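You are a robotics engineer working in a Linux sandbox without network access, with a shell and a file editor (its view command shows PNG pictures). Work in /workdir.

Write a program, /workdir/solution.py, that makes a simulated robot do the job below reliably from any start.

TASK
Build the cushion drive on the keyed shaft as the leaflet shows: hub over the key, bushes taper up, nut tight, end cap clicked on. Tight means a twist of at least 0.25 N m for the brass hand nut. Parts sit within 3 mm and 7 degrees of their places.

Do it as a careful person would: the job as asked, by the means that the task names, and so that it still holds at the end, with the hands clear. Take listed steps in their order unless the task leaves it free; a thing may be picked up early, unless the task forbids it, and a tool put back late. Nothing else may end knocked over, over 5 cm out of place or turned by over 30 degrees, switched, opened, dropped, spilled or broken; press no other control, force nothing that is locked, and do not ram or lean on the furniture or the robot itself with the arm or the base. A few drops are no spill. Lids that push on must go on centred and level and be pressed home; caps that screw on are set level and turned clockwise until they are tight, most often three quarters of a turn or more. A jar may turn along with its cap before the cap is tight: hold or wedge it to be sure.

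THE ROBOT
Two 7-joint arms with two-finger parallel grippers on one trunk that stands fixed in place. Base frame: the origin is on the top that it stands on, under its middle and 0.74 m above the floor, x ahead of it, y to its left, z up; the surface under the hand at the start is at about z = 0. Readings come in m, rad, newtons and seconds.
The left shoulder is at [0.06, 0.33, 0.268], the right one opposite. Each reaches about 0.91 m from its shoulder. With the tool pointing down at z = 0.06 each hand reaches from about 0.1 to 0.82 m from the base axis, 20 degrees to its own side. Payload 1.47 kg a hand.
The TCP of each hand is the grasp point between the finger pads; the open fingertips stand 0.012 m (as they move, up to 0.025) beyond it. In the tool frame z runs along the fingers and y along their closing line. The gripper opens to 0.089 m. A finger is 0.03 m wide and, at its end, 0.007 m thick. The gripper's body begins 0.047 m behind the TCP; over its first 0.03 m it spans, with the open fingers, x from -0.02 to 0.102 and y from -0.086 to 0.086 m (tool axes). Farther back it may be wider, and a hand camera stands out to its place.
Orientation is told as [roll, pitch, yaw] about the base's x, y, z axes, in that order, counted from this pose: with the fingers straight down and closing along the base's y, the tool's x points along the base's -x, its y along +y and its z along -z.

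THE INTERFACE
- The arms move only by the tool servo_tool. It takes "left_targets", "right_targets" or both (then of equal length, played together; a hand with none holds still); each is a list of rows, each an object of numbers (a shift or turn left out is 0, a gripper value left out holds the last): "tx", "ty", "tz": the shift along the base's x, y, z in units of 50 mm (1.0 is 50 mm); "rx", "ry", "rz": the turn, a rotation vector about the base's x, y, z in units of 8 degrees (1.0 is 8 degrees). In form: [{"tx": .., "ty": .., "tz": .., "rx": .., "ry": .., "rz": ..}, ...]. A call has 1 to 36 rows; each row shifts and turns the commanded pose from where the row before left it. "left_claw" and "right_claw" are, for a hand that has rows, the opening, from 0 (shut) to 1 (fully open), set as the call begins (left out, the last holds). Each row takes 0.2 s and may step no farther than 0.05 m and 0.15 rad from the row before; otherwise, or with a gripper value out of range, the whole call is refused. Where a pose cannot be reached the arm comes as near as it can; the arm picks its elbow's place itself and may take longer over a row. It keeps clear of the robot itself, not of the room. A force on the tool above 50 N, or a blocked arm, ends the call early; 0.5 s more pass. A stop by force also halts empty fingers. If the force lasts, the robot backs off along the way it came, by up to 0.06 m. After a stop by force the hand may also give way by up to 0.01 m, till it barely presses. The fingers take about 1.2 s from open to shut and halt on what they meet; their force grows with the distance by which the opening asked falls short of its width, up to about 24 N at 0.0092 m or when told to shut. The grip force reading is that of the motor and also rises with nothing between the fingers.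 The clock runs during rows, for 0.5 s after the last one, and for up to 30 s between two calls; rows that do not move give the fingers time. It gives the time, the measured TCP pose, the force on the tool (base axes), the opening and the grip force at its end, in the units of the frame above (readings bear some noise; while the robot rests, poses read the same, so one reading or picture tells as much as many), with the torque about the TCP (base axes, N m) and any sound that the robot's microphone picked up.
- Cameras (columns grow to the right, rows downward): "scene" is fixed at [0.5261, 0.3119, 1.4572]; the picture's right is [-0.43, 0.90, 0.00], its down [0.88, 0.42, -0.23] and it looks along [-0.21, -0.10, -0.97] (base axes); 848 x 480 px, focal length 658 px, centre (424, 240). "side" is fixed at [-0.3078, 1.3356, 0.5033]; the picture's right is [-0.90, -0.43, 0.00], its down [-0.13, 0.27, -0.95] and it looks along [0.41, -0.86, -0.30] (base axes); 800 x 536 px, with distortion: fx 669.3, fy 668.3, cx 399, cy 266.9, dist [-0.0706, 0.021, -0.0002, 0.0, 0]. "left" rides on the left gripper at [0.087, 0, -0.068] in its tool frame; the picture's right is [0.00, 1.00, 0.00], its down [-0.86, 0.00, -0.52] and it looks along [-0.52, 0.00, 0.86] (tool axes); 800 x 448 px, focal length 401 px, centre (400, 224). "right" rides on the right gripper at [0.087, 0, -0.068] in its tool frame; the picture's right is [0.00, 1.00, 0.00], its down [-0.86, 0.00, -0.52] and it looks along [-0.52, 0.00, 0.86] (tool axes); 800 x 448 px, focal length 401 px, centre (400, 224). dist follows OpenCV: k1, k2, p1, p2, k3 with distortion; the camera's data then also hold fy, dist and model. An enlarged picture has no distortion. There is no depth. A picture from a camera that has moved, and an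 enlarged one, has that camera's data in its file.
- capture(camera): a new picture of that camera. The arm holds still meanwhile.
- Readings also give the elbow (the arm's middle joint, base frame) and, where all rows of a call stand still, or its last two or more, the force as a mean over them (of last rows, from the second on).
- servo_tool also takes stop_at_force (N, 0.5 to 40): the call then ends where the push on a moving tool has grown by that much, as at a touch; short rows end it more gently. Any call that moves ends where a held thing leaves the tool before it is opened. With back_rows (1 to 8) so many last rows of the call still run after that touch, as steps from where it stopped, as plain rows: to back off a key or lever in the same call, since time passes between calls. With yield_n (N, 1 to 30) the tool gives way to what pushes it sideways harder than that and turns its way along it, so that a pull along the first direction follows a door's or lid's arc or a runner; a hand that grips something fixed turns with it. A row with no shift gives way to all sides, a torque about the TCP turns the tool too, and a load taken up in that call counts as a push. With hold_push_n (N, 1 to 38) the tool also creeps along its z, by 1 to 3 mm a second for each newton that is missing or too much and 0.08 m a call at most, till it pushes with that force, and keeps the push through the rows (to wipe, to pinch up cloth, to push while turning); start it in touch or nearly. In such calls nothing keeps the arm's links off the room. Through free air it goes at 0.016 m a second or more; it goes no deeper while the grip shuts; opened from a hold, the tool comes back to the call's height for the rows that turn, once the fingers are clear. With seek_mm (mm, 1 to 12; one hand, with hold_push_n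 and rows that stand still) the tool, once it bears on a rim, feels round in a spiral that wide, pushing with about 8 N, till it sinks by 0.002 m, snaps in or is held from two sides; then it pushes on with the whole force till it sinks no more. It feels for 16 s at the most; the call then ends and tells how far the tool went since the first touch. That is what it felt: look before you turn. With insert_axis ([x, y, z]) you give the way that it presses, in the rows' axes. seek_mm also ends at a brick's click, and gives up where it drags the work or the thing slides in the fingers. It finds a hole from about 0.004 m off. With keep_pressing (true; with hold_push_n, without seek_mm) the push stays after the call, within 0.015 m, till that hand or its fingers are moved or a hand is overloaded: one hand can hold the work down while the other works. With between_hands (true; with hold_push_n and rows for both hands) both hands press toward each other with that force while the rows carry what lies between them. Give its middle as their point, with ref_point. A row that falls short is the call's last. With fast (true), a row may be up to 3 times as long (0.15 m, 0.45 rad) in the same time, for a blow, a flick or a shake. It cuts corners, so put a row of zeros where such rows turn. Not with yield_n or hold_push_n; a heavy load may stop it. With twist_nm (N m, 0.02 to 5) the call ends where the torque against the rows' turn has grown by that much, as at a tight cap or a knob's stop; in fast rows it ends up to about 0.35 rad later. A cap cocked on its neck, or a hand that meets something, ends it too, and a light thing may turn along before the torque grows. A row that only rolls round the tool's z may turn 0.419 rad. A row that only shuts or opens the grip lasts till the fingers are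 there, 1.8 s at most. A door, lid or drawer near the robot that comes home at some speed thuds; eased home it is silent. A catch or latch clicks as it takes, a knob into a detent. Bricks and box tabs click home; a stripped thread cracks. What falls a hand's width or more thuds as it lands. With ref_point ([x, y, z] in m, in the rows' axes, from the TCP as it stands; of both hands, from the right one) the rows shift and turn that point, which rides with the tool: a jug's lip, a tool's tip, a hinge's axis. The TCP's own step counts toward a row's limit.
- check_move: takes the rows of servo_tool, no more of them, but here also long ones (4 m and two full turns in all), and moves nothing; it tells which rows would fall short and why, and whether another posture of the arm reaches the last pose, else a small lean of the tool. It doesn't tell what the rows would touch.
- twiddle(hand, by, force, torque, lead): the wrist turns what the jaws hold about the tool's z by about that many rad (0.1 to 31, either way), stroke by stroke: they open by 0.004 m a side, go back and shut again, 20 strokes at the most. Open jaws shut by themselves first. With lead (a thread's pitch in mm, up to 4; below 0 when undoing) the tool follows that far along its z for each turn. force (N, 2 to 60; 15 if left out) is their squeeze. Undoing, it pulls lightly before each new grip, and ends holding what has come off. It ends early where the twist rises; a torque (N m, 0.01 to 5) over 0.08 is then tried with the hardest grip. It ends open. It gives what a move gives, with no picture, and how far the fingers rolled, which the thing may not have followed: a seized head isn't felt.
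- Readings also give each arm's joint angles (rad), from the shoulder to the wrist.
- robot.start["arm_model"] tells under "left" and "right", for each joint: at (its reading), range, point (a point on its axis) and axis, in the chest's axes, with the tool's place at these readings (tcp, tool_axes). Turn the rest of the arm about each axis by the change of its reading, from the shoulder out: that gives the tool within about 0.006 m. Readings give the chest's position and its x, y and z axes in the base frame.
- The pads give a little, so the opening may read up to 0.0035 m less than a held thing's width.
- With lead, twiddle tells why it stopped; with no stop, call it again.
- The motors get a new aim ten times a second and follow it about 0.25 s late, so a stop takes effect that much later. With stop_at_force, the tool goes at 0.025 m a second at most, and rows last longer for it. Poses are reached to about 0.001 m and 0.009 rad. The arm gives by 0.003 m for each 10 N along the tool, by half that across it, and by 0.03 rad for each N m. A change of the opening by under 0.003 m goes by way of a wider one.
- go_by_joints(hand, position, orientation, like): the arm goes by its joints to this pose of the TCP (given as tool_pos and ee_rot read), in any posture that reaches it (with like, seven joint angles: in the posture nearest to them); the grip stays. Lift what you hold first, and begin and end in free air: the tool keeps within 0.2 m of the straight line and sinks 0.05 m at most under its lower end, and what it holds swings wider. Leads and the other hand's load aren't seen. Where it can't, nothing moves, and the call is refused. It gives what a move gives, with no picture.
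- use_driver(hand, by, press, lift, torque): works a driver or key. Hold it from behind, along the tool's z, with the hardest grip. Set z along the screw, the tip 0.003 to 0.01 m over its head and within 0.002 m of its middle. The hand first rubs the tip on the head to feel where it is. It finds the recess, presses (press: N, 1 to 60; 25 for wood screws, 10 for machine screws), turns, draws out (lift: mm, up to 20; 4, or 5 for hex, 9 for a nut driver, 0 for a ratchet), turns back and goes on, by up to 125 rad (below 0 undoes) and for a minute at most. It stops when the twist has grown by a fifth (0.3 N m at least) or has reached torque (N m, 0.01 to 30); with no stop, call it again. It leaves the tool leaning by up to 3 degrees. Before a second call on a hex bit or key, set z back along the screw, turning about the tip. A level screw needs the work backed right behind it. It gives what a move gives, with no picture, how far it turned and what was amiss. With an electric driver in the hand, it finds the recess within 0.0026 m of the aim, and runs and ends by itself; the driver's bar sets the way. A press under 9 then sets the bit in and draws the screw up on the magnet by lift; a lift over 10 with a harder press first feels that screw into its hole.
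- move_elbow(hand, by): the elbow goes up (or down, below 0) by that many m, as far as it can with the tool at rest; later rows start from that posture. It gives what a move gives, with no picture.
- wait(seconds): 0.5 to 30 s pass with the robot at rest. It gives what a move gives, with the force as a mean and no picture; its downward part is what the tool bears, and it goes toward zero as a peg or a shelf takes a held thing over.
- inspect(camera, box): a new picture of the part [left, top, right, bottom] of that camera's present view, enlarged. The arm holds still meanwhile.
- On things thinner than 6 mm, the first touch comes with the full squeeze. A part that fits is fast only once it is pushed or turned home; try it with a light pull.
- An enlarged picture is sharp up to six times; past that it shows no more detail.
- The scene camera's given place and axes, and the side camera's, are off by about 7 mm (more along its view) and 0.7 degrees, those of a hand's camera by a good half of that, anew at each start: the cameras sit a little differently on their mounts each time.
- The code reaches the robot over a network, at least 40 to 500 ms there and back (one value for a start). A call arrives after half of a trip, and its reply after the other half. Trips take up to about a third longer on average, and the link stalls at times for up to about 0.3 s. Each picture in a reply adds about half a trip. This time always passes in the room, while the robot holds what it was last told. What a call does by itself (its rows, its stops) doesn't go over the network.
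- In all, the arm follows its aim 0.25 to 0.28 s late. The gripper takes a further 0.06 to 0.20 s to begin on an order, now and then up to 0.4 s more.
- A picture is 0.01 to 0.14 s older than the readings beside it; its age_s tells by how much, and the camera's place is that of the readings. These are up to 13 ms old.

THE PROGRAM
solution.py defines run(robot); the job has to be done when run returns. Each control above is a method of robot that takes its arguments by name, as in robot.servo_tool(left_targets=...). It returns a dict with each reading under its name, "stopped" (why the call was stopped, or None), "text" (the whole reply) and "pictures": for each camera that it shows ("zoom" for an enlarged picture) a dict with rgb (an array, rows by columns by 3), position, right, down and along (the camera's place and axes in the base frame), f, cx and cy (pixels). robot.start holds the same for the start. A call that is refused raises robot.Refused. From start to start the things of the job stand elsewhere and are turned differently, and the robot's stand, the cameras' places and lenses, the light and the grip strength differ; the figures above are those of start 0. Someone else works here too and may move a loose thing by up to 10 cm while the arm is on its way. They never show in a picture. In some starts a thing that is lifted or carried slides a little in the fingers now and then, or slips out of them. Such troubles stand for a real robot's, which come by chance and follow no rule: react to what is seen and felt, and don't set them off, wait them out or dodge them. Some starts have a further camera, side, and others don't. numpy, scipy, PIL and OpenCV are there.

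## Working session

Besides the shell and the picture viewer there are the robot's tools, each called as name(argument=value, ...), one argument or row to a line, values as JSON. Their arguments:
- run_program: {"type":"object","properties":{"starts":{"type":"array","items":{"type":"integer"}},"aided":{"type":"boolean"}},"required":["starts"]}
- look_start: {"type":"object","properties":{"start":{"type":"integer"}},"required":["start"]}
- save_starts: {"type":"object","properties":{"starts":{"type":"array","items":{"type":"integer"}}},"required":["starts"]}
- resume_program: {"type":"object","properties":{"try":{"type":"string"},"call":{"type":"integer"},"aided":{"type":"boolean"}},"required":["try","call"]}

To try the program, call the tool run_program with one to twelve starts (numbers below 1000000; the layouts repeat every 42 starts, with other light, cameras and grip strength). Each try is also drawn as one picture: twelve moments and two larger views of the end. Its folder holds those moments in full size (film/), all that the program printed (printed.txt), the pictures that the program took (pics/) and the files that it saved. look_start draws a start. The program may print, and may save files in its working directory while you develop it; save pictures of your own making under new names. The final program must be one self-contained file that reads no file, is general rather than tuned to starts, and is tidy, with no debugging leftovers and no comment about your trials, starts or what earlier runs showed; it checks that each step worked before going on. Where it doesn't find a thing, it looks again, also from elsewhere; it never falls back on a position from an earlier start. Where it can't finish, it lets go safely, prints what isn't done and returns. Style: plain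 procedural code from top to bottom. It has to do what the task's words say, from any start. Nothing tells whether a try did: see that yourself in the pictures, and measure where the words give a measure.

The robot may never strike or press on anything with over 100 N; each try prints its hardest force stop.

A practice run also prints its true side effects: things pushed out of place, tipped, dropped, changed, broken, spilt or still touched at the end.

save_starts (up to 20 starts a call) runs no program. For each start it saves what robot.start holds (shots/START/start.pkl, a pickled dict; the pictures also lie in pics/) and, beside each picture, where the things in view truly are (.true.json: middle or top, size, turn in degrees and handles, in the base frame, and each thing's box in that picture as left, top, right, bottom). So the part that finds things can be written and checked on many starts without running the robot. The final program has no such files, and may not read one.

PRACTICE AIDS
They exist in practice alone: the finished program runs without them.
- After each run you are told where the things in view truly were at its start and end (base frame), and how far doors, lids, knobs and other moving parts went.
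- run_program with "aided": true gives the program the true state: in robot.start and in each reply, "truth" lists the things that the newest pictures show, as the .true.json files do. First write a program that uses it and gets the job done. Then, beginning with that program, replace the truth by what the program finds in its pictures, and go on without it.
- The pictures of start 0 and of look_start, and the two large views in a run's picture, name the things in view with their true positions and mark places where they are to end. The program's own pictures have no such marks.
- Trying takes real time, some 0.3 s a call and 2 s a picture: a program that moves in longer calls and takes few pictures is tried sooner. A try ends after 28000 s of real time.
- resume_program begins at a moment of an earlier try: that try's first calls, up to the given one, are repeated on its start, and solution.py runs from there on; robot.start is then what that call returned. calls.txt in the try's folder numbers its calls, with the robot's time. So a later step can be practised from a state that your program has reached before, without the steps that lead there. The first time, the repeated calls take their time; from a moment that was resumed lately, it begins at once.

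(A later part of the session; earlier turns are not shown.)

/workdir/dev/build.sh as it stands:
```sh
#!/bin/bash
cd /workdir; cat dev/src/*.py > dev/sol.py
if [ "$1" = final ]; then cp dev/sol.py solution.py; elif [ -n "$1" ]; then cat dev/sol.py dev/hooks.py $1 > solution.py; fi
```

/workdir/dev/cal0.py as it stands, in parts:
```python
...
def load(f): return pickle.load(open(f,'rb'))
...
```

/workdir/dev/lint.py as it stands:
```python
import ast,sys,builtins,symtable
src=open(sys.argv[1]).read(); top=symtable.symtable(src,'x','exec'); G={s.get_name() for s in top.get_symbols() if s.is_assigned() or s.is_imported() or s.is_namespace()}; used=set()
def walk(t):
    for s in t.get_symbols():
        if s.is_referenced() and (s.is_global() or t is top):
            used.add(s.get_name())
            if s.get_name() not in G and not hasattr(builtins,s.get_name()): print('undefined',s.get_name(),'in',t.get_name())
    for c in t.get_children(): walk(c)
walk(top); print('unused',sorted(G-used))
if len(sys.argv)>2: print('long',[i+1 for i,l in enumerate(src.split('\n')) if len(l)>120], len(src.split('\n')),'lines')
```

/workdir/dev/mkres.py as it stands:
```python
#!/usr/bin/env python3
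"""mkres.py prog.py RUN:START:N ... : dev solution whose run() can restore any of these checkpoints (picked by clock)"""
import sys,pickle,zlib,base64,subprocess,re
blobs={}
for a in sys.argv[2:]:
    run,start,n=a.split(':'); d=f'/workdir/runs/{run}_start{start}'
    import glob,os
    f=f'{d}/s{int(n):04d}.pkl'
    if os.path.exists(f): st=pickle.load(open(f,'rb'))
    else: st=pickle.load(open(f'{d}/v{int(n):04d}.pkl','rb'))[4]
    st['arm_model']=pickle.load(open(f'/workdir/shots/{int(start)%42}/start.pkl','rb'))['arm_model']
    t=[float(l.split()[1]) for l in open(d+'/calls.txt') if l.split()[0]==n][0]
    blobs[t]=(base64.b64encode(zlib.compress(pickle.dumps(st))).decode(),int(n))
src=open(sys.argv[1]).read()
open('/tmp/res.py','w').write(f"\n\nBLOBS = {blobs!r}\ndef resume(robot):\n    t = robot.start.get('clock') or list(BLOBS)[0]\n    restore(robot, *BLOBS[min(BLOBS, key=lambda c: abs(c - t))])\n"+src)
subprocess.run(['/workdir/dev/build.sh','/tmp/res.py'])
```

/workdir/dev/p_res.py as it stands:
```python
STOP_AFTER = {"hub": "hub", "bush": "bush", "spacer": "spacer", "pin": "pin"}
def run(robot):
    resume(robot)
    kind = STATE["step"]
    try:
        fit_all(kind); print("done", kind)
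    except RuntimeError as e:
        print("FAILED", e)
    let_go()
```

```bash
cd /workdir/dev; python3 mkres.py p_res.py 041:7:423 041:8:537; tail -3 ../solution.py | cut -c1-100
```

```text
    except RuntimeError as e:
        print("FAILED", e)
    let_go()
```

resume_program(
  try="041_start7",
  call=423,
  aided=true,
)

```text
start 7: the program ran to its end; ended at 884 s after 46 calls; force stops 0; side effects: none; picture: runs/043_start7/film.png
truly, at the start (base frame, m): small steel hub middle [0.168, 0.044, 0.023], turned 55.0 degrees; drive pin middle [0.49, 0.324, 0.018], turned -56.0 degrees; red rubber bush middle [0.409, -0.041, 0.011], turned 148.0 degrees; drive pin middle [0.499, 0.096, 0.018], turned 38.0 degrees; red rubber bush middle [0.369, 0.176, 0.011], turned -17.0 degrees; drive pin middle [0.345, 0.221, 0.018], turned 161.0 degrees; red rubber bush middle [0.318, -0.384, 0.011], turned -94.0 degrees; drive pin middle [0.268, 0.2, 0.018], turned 78.0 degrees; red rubber bush middle [0.314, 0.08, 0.011], turned -103.0 degrees; drive pin middle [0.47, 0.185, 0.018], turned -45.0 degrees; red rubber bush middle [0.192, -0.225, 0.011], turned 147.0 degrees; drive pin middle [0.307, 0.288, 0.018], turned -96.0 degrees; red rubber bush middle [0.382, -0.368, 0.011], turned -12.0 degrees; bronze bearing sleeve middle [0.318, 0.443, 0.019], turned -48.0 degrees; blue pulley middle [0.314, -0.242, 0.016], turned -61.0 degrees; thick steel washer middle [0.044, -0.143, 0.004], turned -68.0 degrees
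truly, at the end (base frame, m): small steel hub middle [0.3, -0.05, 0.051], turned -93.0 degrees; drive pin middle [0.298, -0.092, 0.046], turned -107.0 degrees; red rubber bush middle [0.263, -0.069, 0.051], turned 155.0 degrees; drive pin middle [0.335, -0.073, 0.046], turned 6.0 degrees; red rubber bush middle [0.302, -0.009, 0.051], turned -72.0 degrees; drive pin middle [0.263, -0.069, 0.046], turned 120.0 degrees; red rubber bush middle [0.298, -0.092, 0.051], turned -33.0 degrees; drive pin middle [0.265, -0.027, 0.046], turned -36.0 degrees; red rubber bush middle [0.335, -0.074, 0.051], turned -117.0 degrees; drive pin middle [0.338, -0.031, 0.046], turned -74.0 degrees; red rubber bush middle [0.338, -0.031, 0.051], turned 136.0 degrees; drive pin middle [0.302, -0.008, 0.046], turned -146.0 degrees; red rubber bush middle [0.265, -0.027, 0.051], turned 55.0 degrees; bronze bearing sleeve middle [0.3, -0.05, 0.055], turned -4.0 degrees; blue pulley middle [0.314, -0.242, 0.016], turned -61.0 degrees; thick steel washer middle [0.044, -0.143, 0.004], turned -68.0 degrees
done sleeve
```

```bash
cd /workdir/runs; grep -E "<inspect_part|<choose_plan|<measure_held|<insert|<check_seated|<find_again" 043_start7/log.txt | cut -c1-200
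```

```text
[424 767] <choose_plan 47.1s> sleeve left cost 2.38 open 0.066 lean 40 pick [0.2885 0.1065 0.0497] to sleeve [221.5 100.   31.3] tilt 98.0 hd 0 yaw 180.0 m 0.00
[428 803] <inspect_part 0.6s> True sleeve [278.5 116.1  37.8] tilt 180.0 hd 101 yaw 180.0 m 0.57 moved [ 0.2 -0.4 -0. ] | true off [ 0.5 -0.1  0.1] tilt 180 yaw 151.0
[437 820] <measure_held 0.4s> True shift(tool) [-0.57 -0.55  0.  ] turn [ 0.   0.  -0.2] sleeve [228.6  87.   58.4] tilt 97.8 hd 45 yaw -52.7 m 0.44 | true off [ 0.2 -0.3  1.2] tilt 98 yaw -70.0
[442 826] <insert 0.0s> True off seat [ 0.   0.8 -1.6]
[444 830] <choose_plan 2.0s> sleeve left cost 3.97 open 0.056 lean 38 pick [0.2659 0.1259 0.0318] to drive
[449 842] <inspect_part 0.5s> True sleeve [226.8  85.9  26.3] tilt 98.0 hd 44 yaw -136.0 m 0.58 moved [-0.2 -1.  -0. ] | true off [-0.2  0.1  0.3] tilt 99 yaw -71.0
[457 861] <measure_held 0.4s> True shift(tool) [-0.14 -0.16 -0.  ] turn [ 0.  -0.  -0.7] sleeve [300.6 -49.8 142.4] tilt 0.5 hd 116 yaw 15.1 m 0.58 | true off [-0.6 -0.3 -0.3] tilt 1 yaw -3.0
[462 871] <insert 0.0s> True off seat [0.2 0.1 0.7]
[466 875] <check_seated 0.2s> True sleeve [299.7 -50.4  35.7] tilt 0.0 hd -123 yaw -0.0 m 0.63 | true off [0.3 0.4 0.4] tilt 0 yaw -4.0
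```

resume_program(
  try="041_start8",
  call=537,
  aided=true,
)

```text
start 8: the program ran to its end; ended at 1166 s after 60 calls; force stops 0; side effects: none; picture: runs/044_start8/film.png
truly, at the start (base frame, m): small steel hub middle [0.131, 0.483, 0.023], turned 127.0 degrees; drive pin middle [0.295, 0.629, 0.018], turned -51.0 degrees; red rubber bush middle [0.48, 0.15, 0.011], turned -87.0 degrees; drive pin middle [0.399, 0.723, 0.018], turned 70.0 degrees; red rubber bush middle [0.467, 0.275, 0.011], turned -34.0 degrees; drive pin middle [0.447, 0.495, 0.018], turned -52.0 degrees; red rubber bush middle [0.373, 0.386, 0.011], turned 113.0 degrees; drive pin middle [0.476, 0.558, 0.018], turned 107.0 degrees; red rubber bush middle [0.49, 0.21, 0.011], turned 168.0 degrees; drive pin middle [0.495, 0.415, 0.018], turned -164.0 degrees; red rubber bush middle [0.276, 0.398, 0.011], turned 116.0 degrees; drive pin middle [0.209, 0.341, 0.018], turned -173.0 degrees; red rubber bush middle [0.42, 0.117, 0.011], turned -79.0 degrees; bronze bearing sleeve middle [0.361, 0.629, 0.019], turned 126.0 degrees; blue pulley middle [0.281, 0.077, 0.016], turned -19.0 degrees; thick steel washer middle [0.545, -0.083, 0.004], turned 157.0 degrees
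truly, at the end (base frame, m): small steel hub middle [0.3, 0.25, 0.051], turned -87.0 degrees; drive pin middle [0.337, 0.231, 0.046], turned -138.0 degrees; red rubber bush middle [0.263, 0.269, 0.051], turned -95.0 degrees; drive pin middle [0.263, 0.269, 0.046], turned 97.0 degrees; red rubber bush middle [0.336, 0.273, 0.051], turned -45.0 degrees; drive pin middle [0.302, 0.208, 0.046], turned -89.0 degrees; red rubber bush middle [0.303, 0.208, 0.051], turned 58.0 degrees; drive pin middle [0.265, 0.227, 0.046], turned 50.0 degrees; red rubber bush middle [0.265, 0.227, 0.051], turned 153.0 degrees; drive pin middle [0.298, 0.292, 0.046], turned 169.0 degrees; red rubber bush middle [0.338, 0.232, 0.051], turned 84.0 degrees; drive pin middle [0.335, 0.273, 0.046], turned 169.0 degrees; red rubber bush middle [0.298, 0.292, 0.051], turned -68.0 degrees; bronze bearing sleeve middle [0.324, 0.373, 0.024], turned 69.0 degrees; blue pulley middle [0.301, 0.25, 0.052], turned 34.0 degrees; thick steel washer middle [0.3, 0.25, 0.079], turned -175.0 degrees
done washer
```

```bash
cd /workdir/runs; grep -E "<inspect_part|<choose_plan|<measure_held|<insert|<check_seated|<find_again|plan_put|'stop_at_force': 5" 044_start8/log.txt | cut -c1-190; grep -E "NOTE|<inspect_part|<choose_plan" 041_start8/log.txt | grep -A16 "inject sleeve" | cut -c1-170; cd ../dev; ./build.sh final; python3 lint.py sol.py x; diff final_040.py ../solution.py
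```

```text
[538 1062] <choose_plan 0.7s> washer left cost 1.54 open 0.066 lean 0 pick [0.3863 0.1966 0.0248] to drive
[542 1069] <inspect_part 0.5s> True washer [377.1 187.6   0. ] tilt 0.0 hd 30 yaw 0.0 m 0.30 moved [-9.2 -8.9 -0. ] | true off [ 0.9 -0.6 11. ] tilt 25 yaw 137.0
[542 1069] <choose_plan 0.2s> washer left cost 1.54 open 0.066 lean 0 pick [0.3771 0.1876 0.0248] to drive
[547 1075] <inspect_part 0.4s> True washer [377.1 188.5   0. ] tilt 0.0 hd 12 yaw 0.0 m 0.32 moved [-0.   0.9  0. ] | true off [ 0.9 -1.5 11. ] tilt 25 yaw 137.0
[553 1084] <plan_put 0.1s> lean 0 seat [0.3001 0.2512 0.0742]
[556 1090] <measure_held 0.8s> False shift(tool) [ 1.24 -0.32 -9.74] turn [ -0.1 -25.   -0.2] washer [299.2 250.6 152.1] tilt 25.0 hd -15 yaw 11.5 m 0.17 | true off [ 0.2 -0.2  0.3] tilt 24 
[556 1090] <plan_put 0.1s> None
[556 1090] <plan_put 0.1s> None
[556 1090] <plan_put 0.0s> None
[556 1090] <plan_put 0.0s> None
[558 1100] move left [0.239 0.1   0.015] SHORT err [ 0.  -0.   7.8] [-2.  1.  0.] F [-0.6  1.5  0.5] w 0.0519 {'stop_at_force': 5} 
[571 1120] <find_again 2.4s> ['washer [239.5 100.4   0. ] tilt 0.0 hd -51 yaw 0.0 m 0.80']
[571 1120] <choose_plan 0.2s> washer left cost 1.58 open 0.066 lean 0 pick [0.2395 0.1004 0.0248] to drive
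[575 1129] <inspect_part 0.3s> True washer [239.7 100.2   0. ] tilt 0.0 hd -49 yaw 0.0 m 0.61 moved [ 0.1 -0.2 -0. ] | true off [-0.7 -1.2 -0. ] tilt 0 yaw 147.0
[581 1138] <plan_put 0.1s> lean 0 seat [0.3001 0.2512 0.0742]
[584 1145] <measure_held 0.5s> True shift(tool) [-0.18 -0.26 -0.  ] turn [ 0. -0. -0.] washer [299.7 251.6 142.7] tilt 0.3 hd 173 yaw 37.0 m 0.71 | true off [ 0.3 -0.6  0.3] tilt 0 yaw -175.
[590 1154] <insert 0.0s> True off seat [ 0.3 -0.7 -0. ]
[594 1159] <check_seated 0.2s> True washer [300.4 250.8  74.2] tilt 0.0 hd -170 yaw 0.0 m 0.75 | true off [-0.4 -0.8  0.8] tilt 0 yaw -175.0
[397 759] NOTE inject sleeve [324.3 323.6  86.5] tilt 0.9 hd 120 yaw -45.0 m 0.65 away 0.077
[411 780] <find_again 3.3s> ['NOTE | true off [-0.8  0.3 -0.7] tilt 99 yaw 126.0']
[411 780] <choose_plan 38.4s> sleeve left cost 0.62 open 0.056 lean 2 pick [0.2486 0.4938 0.0443] to sleeve [161.5 -20.   26.3] tilt 98.0 hd 0 yaw 180.0 m 0.00
[415 816] <inspect_part 0.4s> True sleeve [275.2 523.   26.3] tilt 98.0 hd -134 yaw 46.5 m 0.58 moved [-0.5  0.8 -0. ] | true off [-0.4 -0.4 -0.7] tilt 99 yaw 126.0
[431 851] <choose_plan 2.1s> sleeve left cost 4.40 open 0.056 lean 38 pick [0.18   0.0167 0.0318] to drive
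[436 860] <inspect_part 0.3s> True sleeve [179.3 -38.6  26.3] tilt 98.0 hd 90 yaw -89.9 m 0.57 moved [-0.7 -0.1 -0. ] | true off [-0.2 -1.1 -0.7] tilt 99 yaw -11.0
[464 914] <choose_plan 2.4s> pulley left cost 1.29 open 0.068 lean 0 pick [0.2812 0.0786 0.0468] to drive
[469 934] <inspect_part 1.5s> True pulley [281.8  77.6  -0. ] tilt 0.0 hd -107 yaw 10.7 m 0.69 moved [ 0.6 -1.  -0. ] | true off [-0.8 -0.6 -0.5] tilt 0 yaw -19.0
[476 948] NOTE inject pulley [293.5 111.5  83.9] tilt 0.4 hd -52 yaw 16.6 m 0.69 away 0.14
[490 972] <find_again 4.2s> ['NOTE | true off [-0.8 -0.9 -0.5] tilt 0 yaw -13.0']
[490 972] <choose_plan 1.0s> pulley left cost 1.29 open 0.068 lean 0 pick [0.2948 0.0949 0.0468] to drive
[494 982] <inspect_part 1.5s> True pulley [294.9  94.3  -0. ] tilt 0.0 hd 25 yaw 16.5 m 0.71 moved [ 0.2 -0.6 -0. ] | true off [-0.9 -0.3 -0.5] tilt 0 yaw -13.0
[511 1012] <choose_plan 0.8s> washer left cost 2.17 open 0.066 lean 0 pick [ 0.5451 -0.0811  0.0248] to drive
[516 1021] <inspect_part 0.3s> True washer [545.  -82.4   0. ] tilt 0.0 hd -177 yaw 0.0 m 0.70 moved [-0.1 -1.3 -0. ] | true off [-0.  -0.6 -0. ] tilt 0 yaw 157.0
[523 1040] NOTE inject washer [341.6 216.2 151.6] tilt 0.2 hd -32 yaw 15.8 m 0.70 away 0.055
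[537 1061] <find_again 2.4s> ['NOTE | true off [-1.3 -0.6  9. ] tilt 20 yaw 164.0']
[537 1061] <choose_plan 0.1s> washer left cost 1.54 open 0.066 lean 0 pick [0.3863 0.1966 0.0248] to drive
unused ['distance_table', 'fixed_edges', 'run']
long [] 1980 lines
721a722,728
> def is_sure(part, things):
>     """Whether a fit rules out others; a part that seems to cut into a thing more likely leans on it."""
>     gaps = [distance_to(thing, skin_of(part)).min() for thing in things
>             if (part["kind"], thing["kind"]) != ("pin", "rack")]
>     return part["merit"] > (SQUAT_SURE if part["kind"] in SQUAT else 0.5) and min(gaps) > -0.0015
> 
> 
728c735
<             sure = [part for part in found if part["merit"] > (SQUAT_SURE if kind in SQUAT else 0.5)]
---
>             sure = [part for part in found if is_sure(part, things)]
1104a1112,1113
> # A sleeve that stands upside down is held by its flange instead.
> FLANGE = (26, 0.3, 4)
1122a1132,1135
> def face_of(part):
>     return FLANGE if part.get("by_flange") else FACE[part["kind"]]
> 
> 
1124c1137
<     return HEIGHT[part["kind"]] if part.get("endwise") else 2 * FACE[part["kind"]][0] * MM
---
>     return HEIGHT[part["kind"]] if part.get("endwise") else 2 * face_of(part)[0] * MM
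1127c1140
< def holds_of(kind):
---
> def holds_of(kind, face):
1129,1130c1142,1143
<     if kind not in STATE["holds"]:
<         radius, low, high = np.array(FACE[kind]) * MM
---
>     if (kind, face) not in STATE["holds"]:
>         radius, low, high = np.array(face) * MM
1135c1148
<         STATE["holds"][kind] = []
---
>         STATE["holds"][kind, face] = []
1148,1149c1161,1162
<             STATE["holds"][kind].append((axes, places[fits], costs[fits]))
<     return STATE["holds"][kind]
---
>             STATE["holds"][kind, face].append((axes, places[fits], costs[fits]))
>     return STATE["holds"][kind, face]
1163c1176
<     for axes, places, costs in holds_of(part["kind"]):
---
>     for axes, places, costs in holds_of(part["kind"], face_of(part)):
1552a1566
>     part["by_flange"] = part["kind"] == "sleeve" and tilt_of(part) > 2.6
1671c1685
<     pivot = part["p"] + part["R"][:, 2] * np.mean(FACE[part["kind"]][1:]) * MM
---
>     pivot = part["p"] + part["R"][:, 2] * np.mean(face_of(part)[1:]) * MM
1793a1808,1810
>         place, axes = tool_pose(hand)
>         spot = min(resting_places(part, 0), key=lambda spot: np.linalg.norm(spot["p"] - SHOULDER[hand]))
>         carry(hand, part, raised((place + middle(spot) - middle(part), axes), 0.06))
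```

```bash
cd /workdir/runs; grep -E "<check_seated" 041_start8/log.txt | grep -E "sleeve|pulley" | cut -c1-200; python3 - <<'E'
import pickle,glob
for f in (sorted(glob.glob('041_start8/v*.pkl'))[-1], '041_start8/v0537.pkl', sorted(glob.glob('044_start8/v*.pkl'))[0],sorted(glob.glob('044_start8/v*.pkl'))[2]):
    t=pickle.load(open(f,'rb'))[5]; print(f,[(x['name'],[round(c,3) for c in x['centre']]) for x in t if 'sleeve' in x['name'] or 'pulley' in x['name']])
E
```

```text
[455 898] <check_seated 0.2s> True sleeve [299.6 251.3  35.7] tilt 0.0 hd -159 yaw -0.0 m 0.57 | true off [ 0.4 -0.3  0.4] tilt 0 yaw 127.0
[511 1012] <check_seated 0.5s> True pulley [300.  251.5  39.7] tilt 0.0 hd 31 yaw -179.7 m 0.72 | true off [ 0.  -1.5  0.8] tilt 0 yaw 30.0
041_start8/v0647.pkl [('bronze bearing sleeve', [0.3, 0.25, 0.055]), ('blue pulley', [0.3, 0.25, 0.057])]
041_start8/v0537.pkl [('bronze bearing sleeve', [0.3, 0.25, 0.055]), ('blue pulley', [0.3, 0.25, 0.057])]
044_start8/v0542.pkl [('bronze bearing sleeve', [0.324, 0.373, 0.024]), ('blue pulley', [0.301, 0.25, 0.052])]
044_start8/v0556.pkl [('bronze bearing sleeve', [0.324, 0.373, 0.024]), ('blue pulley', [0.301, 0.25, 0.052])]
```

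```bash
cd /workdir; cp solution.py dev/final_045.py; cp -r dev/src dev/src_045; cmp solution.py dev/sol.py && tail -5 solution.py; pgrep -fa python | head
```

```text
            left_to_do.remove(kind)
        print("The drive is built.")
    except Exception as trouble:
        print(f"Not done: {', '.join(left_to_do)}; {trouble}.")
    let_go()
```

run_program(
  starts=[334,335,336,337,338,339,340],
  aided=false,
)

```text
start 334: the program ran to its end; ended at 1165 s after 548 calls; force stops 0; side effects: none; picture: runs/045_start334/film.png
truly, at the start (base frame, m): small steel hub middle [0.261, 0.262, 0.023], turned 116.0 degrees; drive pin middle [0.186, 0.488, 0.018], turned 164.0 degrees; red rubber bush middle [0.4, 0.025, 0.011], turned -17.0 degrees; drive pin middle [0.494, 0.146, 0.018], turned 69.0 degrees; red rubber bush middle [0.363, 0.204, 0.011], turned 134.0 degrees; drive pin middle [0.449, -0.013, 0.018], turned -16.0 degrees; red rubber bush middle [0.451, -0.243, 0.011], turned -38.0 degrees; drive pin middle [0.516, 0.255, 0.018], turned -92.0 degrees; red rubber bush middle [0.359, -0.213, 0.011], turned -155.0 degrees; drive pin middle [0.152, 0.173, 0.018], turned 49.0 degrees; red rubber bush middle [0.442, -0.199, 0.011], turned -76.0 degrees; drive pin middle [0.361, 0.391, 0.018], turned 85.0 degrees; red rubber bush middle [0.467, 0.081, 0.011], turned -9.0 degrees; bronze bearing sleeve middle [0.365, 0.501, 0.019], turned 179.0 degrees; blue pulley middle [0.176, -0.161, 0.016], turned 19.0 degrees; thick steel washer middle [0.161, 0.017, 0.004], turned 0.0 degrees
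truly, at the end (base frame, m): small steel hub middle [0.3, 0.05, 0.051], turned -88.0 degrees; drive pin middle [0.301, 0.008, 0.046], turned 54.0 degrees; red rubber bush middle [0.264, 0.028, 0.051], turned -38.0 degrees; drive pin middle [0.264, 0.028, 0.046], turned 37.0 degrees; red rubber bush middle [0.337, 0.03, 0.051], turned 113.0 degrees; drive pin middle [0.263, 0.07, 0.046], turned -24.0 degrees; red rubber bush middle [0.264, 0.07, 0.051], turned 9.0 degrees; drive pin middle [0.336, 0.072, 0.046], turned -125.0 degrees; red rubber bush middle [0.301, 0.008, 0.051], turned -120.0 degrees; drive pin middle [0.337, 0.03, 0.046], turned 64.0 degrees; red rubber bush middle [0.336, 0.072, 0.051], turned -38.0 degrees; drive pin middle [0.299, 0.092, 0.046], turned 32.0 degrees; red rubber bush middle [0.299, 0.092, 0.051], turned -24.0 degrees; bronze bearing sleeve middle [0.3, 0.05, 0.055], turned 103.0 degrees; blue pulley middle [0.3, 0.05, 0.057], turned 30.0 degrees; thick steel washer middle [0.3, 0.05, 0.078], turned -18.0 degrees
The nut is tight: 0.37 N m.
The drive is built.

start 335: the program ran to its end; ended at 1106 s after 567 calls; force stops 0; side effects: none; picture: runs/045_start335/film.png
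truly, at the start (base frame, m): small steel hub middle [0.176, 0.179, 0.023], turned -18.0 degrees; drive pin middle [0.255, 0.46, 0.018], turned 150.0 degrees; red rubber bush middle [0.332, 0.206, 0.011], turned 146.0 degrees; drive pin middle [0.458, 0.136, 0.018], turned 51.0 degrees; red rubber bush middle [0.488, -0.162, 0.011], turned -162.0 degrees; drive pin middle [0.383, 0.377, 0.018], turned -38.0 degrees; red rubber bush middle [0.394, -0.33, 0.011], turned -25.0 degrees; drive pin middle [0.552, 0.357, 0.018], turned -158.0 degrees; red rubber bush middle [0.423, 0.045, 0.011], turned 37.0 degrees; drive pin middle [0.307, 0.47, 0.018], turned -56.0 degrees; red rubber bush middle [0.194, -0.006, 0.011], turned -66.0 degrees; drive pin middle [0.18, 0.061, 0.018], turned -150.0 degrees; red rubber bush middle [0.469, -0.221, 0.011], turned 95.0 degrees; bronze bearing sleeve middle [0.463, 0.422, 0.019], turned -75.0 degrees; blue pulley middle [0.295, -0.13, 0.016], turned -70.0 degrees; thick steel washer middle [0.235, -0.325, 0.004], turned 143.0 degrees
truly, at the end (base frame, m): small steel hub middle [0.3, 0.05, 0.051], turned -92.0 degrees; drive pin middle [0.302, 0.092, 0.046], turned 69.0 degrees; red rubber bush middle [0.301, 0.092, 0.051], turned 125.0 degrees; drive pin middle [0.299, 0.008, 0.046], turned 16.0 degrees; red rubber bush middle [0.299, 0.008, 0.051], turned -138.0 degrees; drive pin middle [0.336, 0.028, 0.046], turned -89.0 degrees; red rubber bush middle [0.264, 0.072, 0.051], turned 35.0 degrees; drive pin middle [0.265, 0.072, 0.046], turned 167.0 degrees; red rubber bush middle [0.263, 0.03, 0.051], turned 12.0 degrees; drive pin middle [0.337, 0.07, 0.046], turned -123.0 degrees; red rubber bush middle [0.337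, 0.07, 0.051], turned -42.0 degrees; drive pin middle [0.263, 0.03, 0.046], turned -146.0 degrees; red rubber bush middle [0.336, 0.028, 0.051], turned 124.0 degrees; bronze bearing sleeve middle [0.3, 0.05, 0.055], turned -133.0 degrees; blue pulley middle [0.3, 0.05, 0.057], turned -31.0 degrees; thick steel washer middle [0.3, 0.05, 0.079], turned 173.0 degrees
The nut is tight: 0.34 N m.
The drive is built.

start 336: the program ran to its end; ended at 1188 s after 623 calls; force stops 0; side effects: none; picture: runs/045_start336/film.png
truly, at the start (base frame, m): small steel hub middle [0.107, 0.191, 0.023], turned -137.0 degrees; drive pin middle [0.414, 0.071, 0.018], turned 148.0 degrees; red rubber bush middle [0.369, 0.349, 0.011], turned 19.0 degrees; drive pin middle [0.504, 0.329, 0.018], turned -37.0 degrees; red rubber bush middle [0.376, 0.015, 0.011], turned 22.0 degrees; drive pin middle [0.355, 0.5, 0.018], turned 110.0 degrees; red rubber bush middle [0.474, 0.075, 0.011], turned 148.0 degrees; drive pin middle [0.096, 0.41, 0.018], turned -54.0 degrees; red rubber bush middle [0.19, 0.081, 0.011], turned 65.0 degrees; drive pin middle [0.23, 0.557, 0.018], turned -100.0 degrees; red rubber bush middle [0.292, 0.304, 0.011], turned 107.0 degrees; drive pin middle [0.518, 0.184, 0.018], turned -168.0 degrees; red rubber bush middle [0.352, -0.177, 0.011], turned -124.0 degrees; bronze bearing sleeve middle [0.396, 0.6, 0.019], turned 110.0 degrees; blue pulley middle [0.219, -0.032, 0.016], turned 13.0 degrees; thick steel washer middle [0.136, -0.204, 0.004], turned 18.0 degrees
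truly, at the end (base frame, m): small steel hub middle [0.3, 0.15, 0.051], turned -89.0 degrees; drive pin middle [0.264, 0.128, 0.046], turned 142.0 degrees; red rubber bush middle [0.336, 0.129, 0.051], turned -45.0 degrees; drive pin middle [0.299, 0.192, 0.046], turned -66.0 degrees; red rubber bush middle [0.264, 0.128, 0.051], turned 25.0 degrees; drive pin middle [0.337, 0.129, 0.046], turned 54.0 degrees; red rubber bush middle [0.3, 0.192, 0.051], turned 141.0 degrees; drive pin middle [0.3, 0.108, 0.046], turned -168.0 degrees; red rubber bush middle [0.3, 0.108, 0.051], turned 86.0 degrees; drive pin middle [0.336, 0.171, 0.046], turned -173.0 degrees; red rubber bush middle [0.336, 0.171, 0.051], turned 85.0 degrees; drive pin middle [0.263, 0.171, 0.046], turned 168.0 degrees; red rubber bush middle [0.263, 0.17, 0.051], turned -106.0 degrees; bronze bearing sleeve middle [0.3, 0.149, 0.055], turned 12.0 degrees; blue pulley middle [0.3, 0.149, 0.057], turned 31.0 degrees; thick steel washer middle [0.3, 0.15, 0.079], turned 61.0 degrees
The nut is tight: 0.46 N m.
The drive is built.

start 337: the program ran to its end; ended at 1129 s after 580 calls; force stops 0; side effects: none; picture: runs/045_start337/film.png
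truly, at the start (base frame, m): small steel hub middle [0.492, 0.371, 0.023], turned 100.0 degrees; drive pin middle [0.299, 0.242, 0.018], turned 30.0 degrees; red rubber bush middle [0.417, 0.088, 0.011], turned 117.0 degrees; drive pin middle [0.355, 0.306, 0.018], turned -116.0 degrees; red rubber bush middle [0.354, 0.161, 0.011], turned 19.0 degrees; drive pin middle [0.465, 0.018, 0.018], turned -84.0 degrees; red rubber bush middle [0.479, 0.108, 0.011], turned -53.0 degrees; drive pin middle [0.212, 0.326, 0.018], turned 33.0 degrees; red rubber bush middle [0.485, -0.225, 0.011], turned 87.0 degrees; drive pin middle [0.464, 0.228, 0.018], turned 8.0 degrees; red rubber bush middle [0.296, 0.192, 0.011], turned -29.0 degrees; drive pin middle [0.298, 0.346, 0.018], turned 108.0 degrees; red rubber bush middle [0.303, -0.064, 0.011], turned -18.0 degrees; bronze bearing sleeve middle [0.127, 0.47, 0.019], turned -55.0 degrees; blue pulley middle [0.165, -0.142, 0.016], turned 142.0 degrees; thick steel washer middle [0.312, -0.219, 0.004], turned -122.0 degrees
truly, at the end (base frame, m): small steel hub middle [0.3, 0.05, 0.051], turned -92.0 degrees; drive pin middle [0.337, 0.07, 0.046], turned 7.0 degrees; red rubber bush middle [0.337, 0.07, 0.051], turned 63.0 degrees; drive pin middle [0.263, 0.03, 0.046], turned -170.0 degrees; red rubber bush middle [0.299, 0.008, 0.051], turned -11.0 degrees; drive pin middle [0.264, 0.072, 0.046], turned -90.0 degrees; red rubber bush middle [0.264, 0.072, 0.051], turned -84.0 degrees; drive pin middle [0.299, 0.008, 0.046], turned -26.0 degrees; red rubber bush middle [0.336, 0.028, 0.051], turned 119.0 degrees; drive pin middle [0.336, 0.028, 0.046], turned -22.0 degrees; red rubber bush middle [0.301, 0.092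, 0.051], turned -42.0 degrees; drive pin middle [0.301, 0.092, 0.046], turned 58.0 degrees; red rubber bush middle [0.263, 0.03, 0.051], turned -19.0 degrees; bronze bearing sleeve middle [0.3, 0.05, 0.055], turned -179.0 degrees; blue pulley middle [0.3, 0.05, 0.057], turned 150.0 degrees; thick steel washer middle [0.3, 0.05, 0.078], turned -87.0 degrees
The nut is tight: 0.39 N m.
The drive is built.

start 338: the program ran to its end; ended at 1229 s after 587 calls; force stops 0; side effects: none; picture: runs/045_start338/film.png
truly, at the start (base frame, m): small steel hub middle [0.147, 0.064, 0.023], turned -154.0 degrees; drive pin middle [0.094, 0.192, 0.018], turned 43.0 degrees; red rubber bush middle [0.442, -0.106, 0.011], turned 67.0 degrees; drive pin middle [0.16, 0.219, 0.018], turned 164.0 degrees; red rubber bush middle [0.438, -0.158, 0.011], turned -20.0 degrees; drive pin middle [0.314, 0.315, 0.018], turned -107.0 degrees; red rubber bush middle [0.469, -0.207, 0.011], turned 87.0 degrees; drive pin middle [0.346, 0.109, 0.018], turned 18.0 degrees; red rubber bush middle [0.467, -0.255, 0.011], turned -60.0 degrees; drive pin middle [0.332, -0.13, 0.019], turned -26.0 degrees; red rubber bush middle [0.481, -0.32, 0.011], turned -14.0 degrees; drive pin middle [0.401, -0.226, 0.018], turned -177.0 degrees; red rubber bush middle [0.272, -0.341, 0.011], turned -86.0 degrees; bronze bearing sleeve middle [0.378, 0.329, 0.019], turned -176.0 degrees; blue pulley middle [0.128, -0.167, 0.016], turned -69.0 degrees; thick steel washer middle [0.325, -0.169, 0.004], turned -151.0 degrees
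truly, at the end (base frame, m): small steel hub middle [0.3, -0.05, 0.051], turned -89.0 degrees; drive pin middle [0.264, -0.071, 0.046], turned -13.0 degrees; red rubber bush middle [0.336, -0.07, 0.051], turned 80.0 degrees; drive pin middle [0.336, -0.028, 0.046], turned -135.0 degrees; red rubber bush middle [0.263, -0.029, 0.051], turned 15.0 degrees; drive pin middle [0.263, -0.029, 0.046], turned -167.0 degrees; red rubber bush middle [0.299, -0.008, 0.051], turned 126.0 degrees; drive pin middle [0.299, -0.008, 0.046], turned -4.0 degrees; red rubber bush middle [0.3, -0.092, 0.051], turned -25.0 degrees; drive pin middle [0.301, -0.092, 0.046], turned 32.0 degrees; red rubber bush middle [0.264, -0.071, 0.051], turned 27.0 degrees; drive pin middle [0.336, -0.07, 0.046], turned -142.0 degrees; red rubber bush middle [0.335, -0.028, 0.051], turned -37.0 degrees; bronze bearing sleeve middle [0.3, -0.05, 0.055], turned 123.0 degrees; blue pulley middle [0.3, -0.049, 0.057], turned -90.0 degrees; thick steel washer middle [0.3, -0.05, 0.078], turned -137.0 degrees
The nut is tight: 0.60 N m.
The drive is built.

start 339: the program ran to its end; ended at 1213 s after 567 calls; force stops 0; side effects: none; picture: runs/045_start339/film.png
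truly, at the start (base frame, m): small steel hub middle [0.195, 0.318, 0.023], turned 166.0 degrees; drive pin middle [0.274, 0.508, 0.018], turned 48.0 degrees; red rubber bush middle [0.415, 0.132, 0.011], turned 81.0 degrees; drive pin middle [0.492, 0.392, 0.018], turned -15.0 degrees; red rubber bush middle [0.145, -0.107, 0.011], turned 119.0 degrees; drive pin middle [0.295, 0.457, 0.018], turned 156.0 degrees; red rubber bush middle [0.509, 0.048, 0.011], turned 80.0 degrees; drive pin middle [0.207, 0.59, 0.018], turned -121.0 degrees; red rubber bush middle [0.167, 0.214, 0.011], turned -34.0 degrees; drive pin middle [0.331, 0.552, 0.018], turned 64.0 degrees; red rubber bush middle [0.402, 0.19, 0.011], turned -127.0 degrees; drive pin middle [0.347, 0.241, 0.018], turned 141.0 degrees; red rubber bush middle [0.167, 0.145, 0.011], turned -138.0 degrees; bronze bearing sleeve middle [0.306, 0.334, 0.019], turned 175.0 degrees; blue pulley middle [0.256, -0.071, 0.016], turned 2.0 degrees; thick steel washer middle [0.284, -0.223, 0.004], turned 41.0 degrees
truly, at the end (base frame, m): small steel hub middle [0.3, 0.15, 0.051], turned -92.0 degrees; drive pin middle [0.299, 0.108, 0.046], turned -31.0 degrees; red rubber bush middle [0.301, 0.192, 0.051], turned 80.0 degrees; drive pin middle [0.264, 0.172, 0.046], turned -72.0 degrees; red rubber bush middle [0.337, 0.17, 0.051], turned 167.0 degrees; drive pin middle [0.337, 0.17, 0.046], turned 102.0 degrees; red rubber bush middle [0.264, 0.172, 0.051], turned 68.0 degrees; drive pin middle [0.336, 0.128, 0.046], turned 144.0 degrees; red rubber bush middle [0.336, 0.128, 0.051], turned -2.0 degrees; drive pin middle [0.301, 0.192, 0.046], turned -12.0 degrees; red rubber bush middle [0.299, 0.108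, 0.051], turned -147.0 degrees; drive pin middle [0.263, 0.13, 0.046], turned 110.0 degrees; red rubber bush middle [0.263, 0.13, 0.051], turned -156.0 degrees; bronze bearing sleeve middle [0.3, 0.15, 0.055], turned 130.0 degrees; blue pulley middle [0.3, 0.15, 0.057], turned 30.0 degrees; thick steel washer middle [0.3, 0.15, 0.079], turned 76.0 degrees
The nut is tight: 0.39 N m.
The drive is built.

start 340: the program ran to its end; ended at 1348 s after 686 calls; force stops 0; side effects: none; picture: runs/045_start340/film.png
truly, at the start (base frame, m): small steel hub middle [0.158, -0.046, 0.023], turned -141.0 degrees; drive pin middle [0.363, 0.048, 0.018], turned 83.0 degrees; red rubber bush middle [0.401, -0.372, 0.011], turned 155.0 degrees; drive pin middle [0.219, -0.257, 0.018], turned 26.0 degrees; red rubber bush middle [0.344, -0.102, 0.011], turned 6.0 degrees; drive pin middle [0.169, 0.119, 0.018], turned 83.0 degrees; red rubber bush middle [0.463, -0.539, 0.011], turned -153.0 degrees; drive pin middle [0.284, 0.123, 0.018], turned 175.0 degrees; red rubber bush middle [0.478, -0.418, 0.011], turned -40.0 degrees; drive pin middle [0.347, 0.0, 0.018], turned -54.0 degrees; red rubber bush middle [0.468, -0.207, 0.011], turned 36.0 degrees; drive pin middle [0.372, -0.482, 0.018], turned 71.0 degrees; red rubber bush middle [0.466, -0.33, 0.011], turned 77.0 degrees; bronze bearing sleeve middle [0.472, -0.036, 0.019], turned -158.0 degrees; blue pulley middle [0.268, -0.393, 0.016], turned 2.0 degrees; thick steel washer middle [0.054, -0.491, 0.004], turned -44.0 degrees
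truly, at the end (base frame, m): small steel hub middle [0.3, -0.25, 0.051], turned -90.0 degrees; drive pin middle [0.264, -0.229, 0.046], turned 65.0 degrees; red rubber bush middle [0.336, -0.23, 0.051], turned 179.0 degrees; drive pin middle [0.336, -0.23, 0.046], turned 14.0 degrees; red rubber bush middle [0.336, -0.272, 0.051], turned -13.0 degrees; drive pin middle [0.299, -0.292, 0.046], turned 13.0 degrees; red rubber bush middle [0.264, -0.271, 0.051], turned -107.0 degrees; drive pin middle [0.263, -0.271, 0.046], turned 140.0 degrees; red rubber bush middle [0.264, -0.229, 0.051], turned -17.0 degrees; drive pin middle [0.3, -0.208, 0.046], turned -76.0 degrees; red rubber bush middle [0.3, -0.292, 0.051], turned 36.0 degrees; drive pin middle [0.336, -0.271, 0.046], turned 112.0 degrees; red rubber bush middle [0.3, -0.208, 0.051], turned 107.0 degrees; bronze bearing sleeve middle [0.3, -0.25, 0.055], turned -176.0 degrees; blue pulley middle [0.3, -0.251, 0.057], turned 29.0 degrees; thick steel washer middle [0.3, -0.25, 0.078], turned 64.0 degrees
The nut is tight: 0.33 N m.
The drive is built.
```

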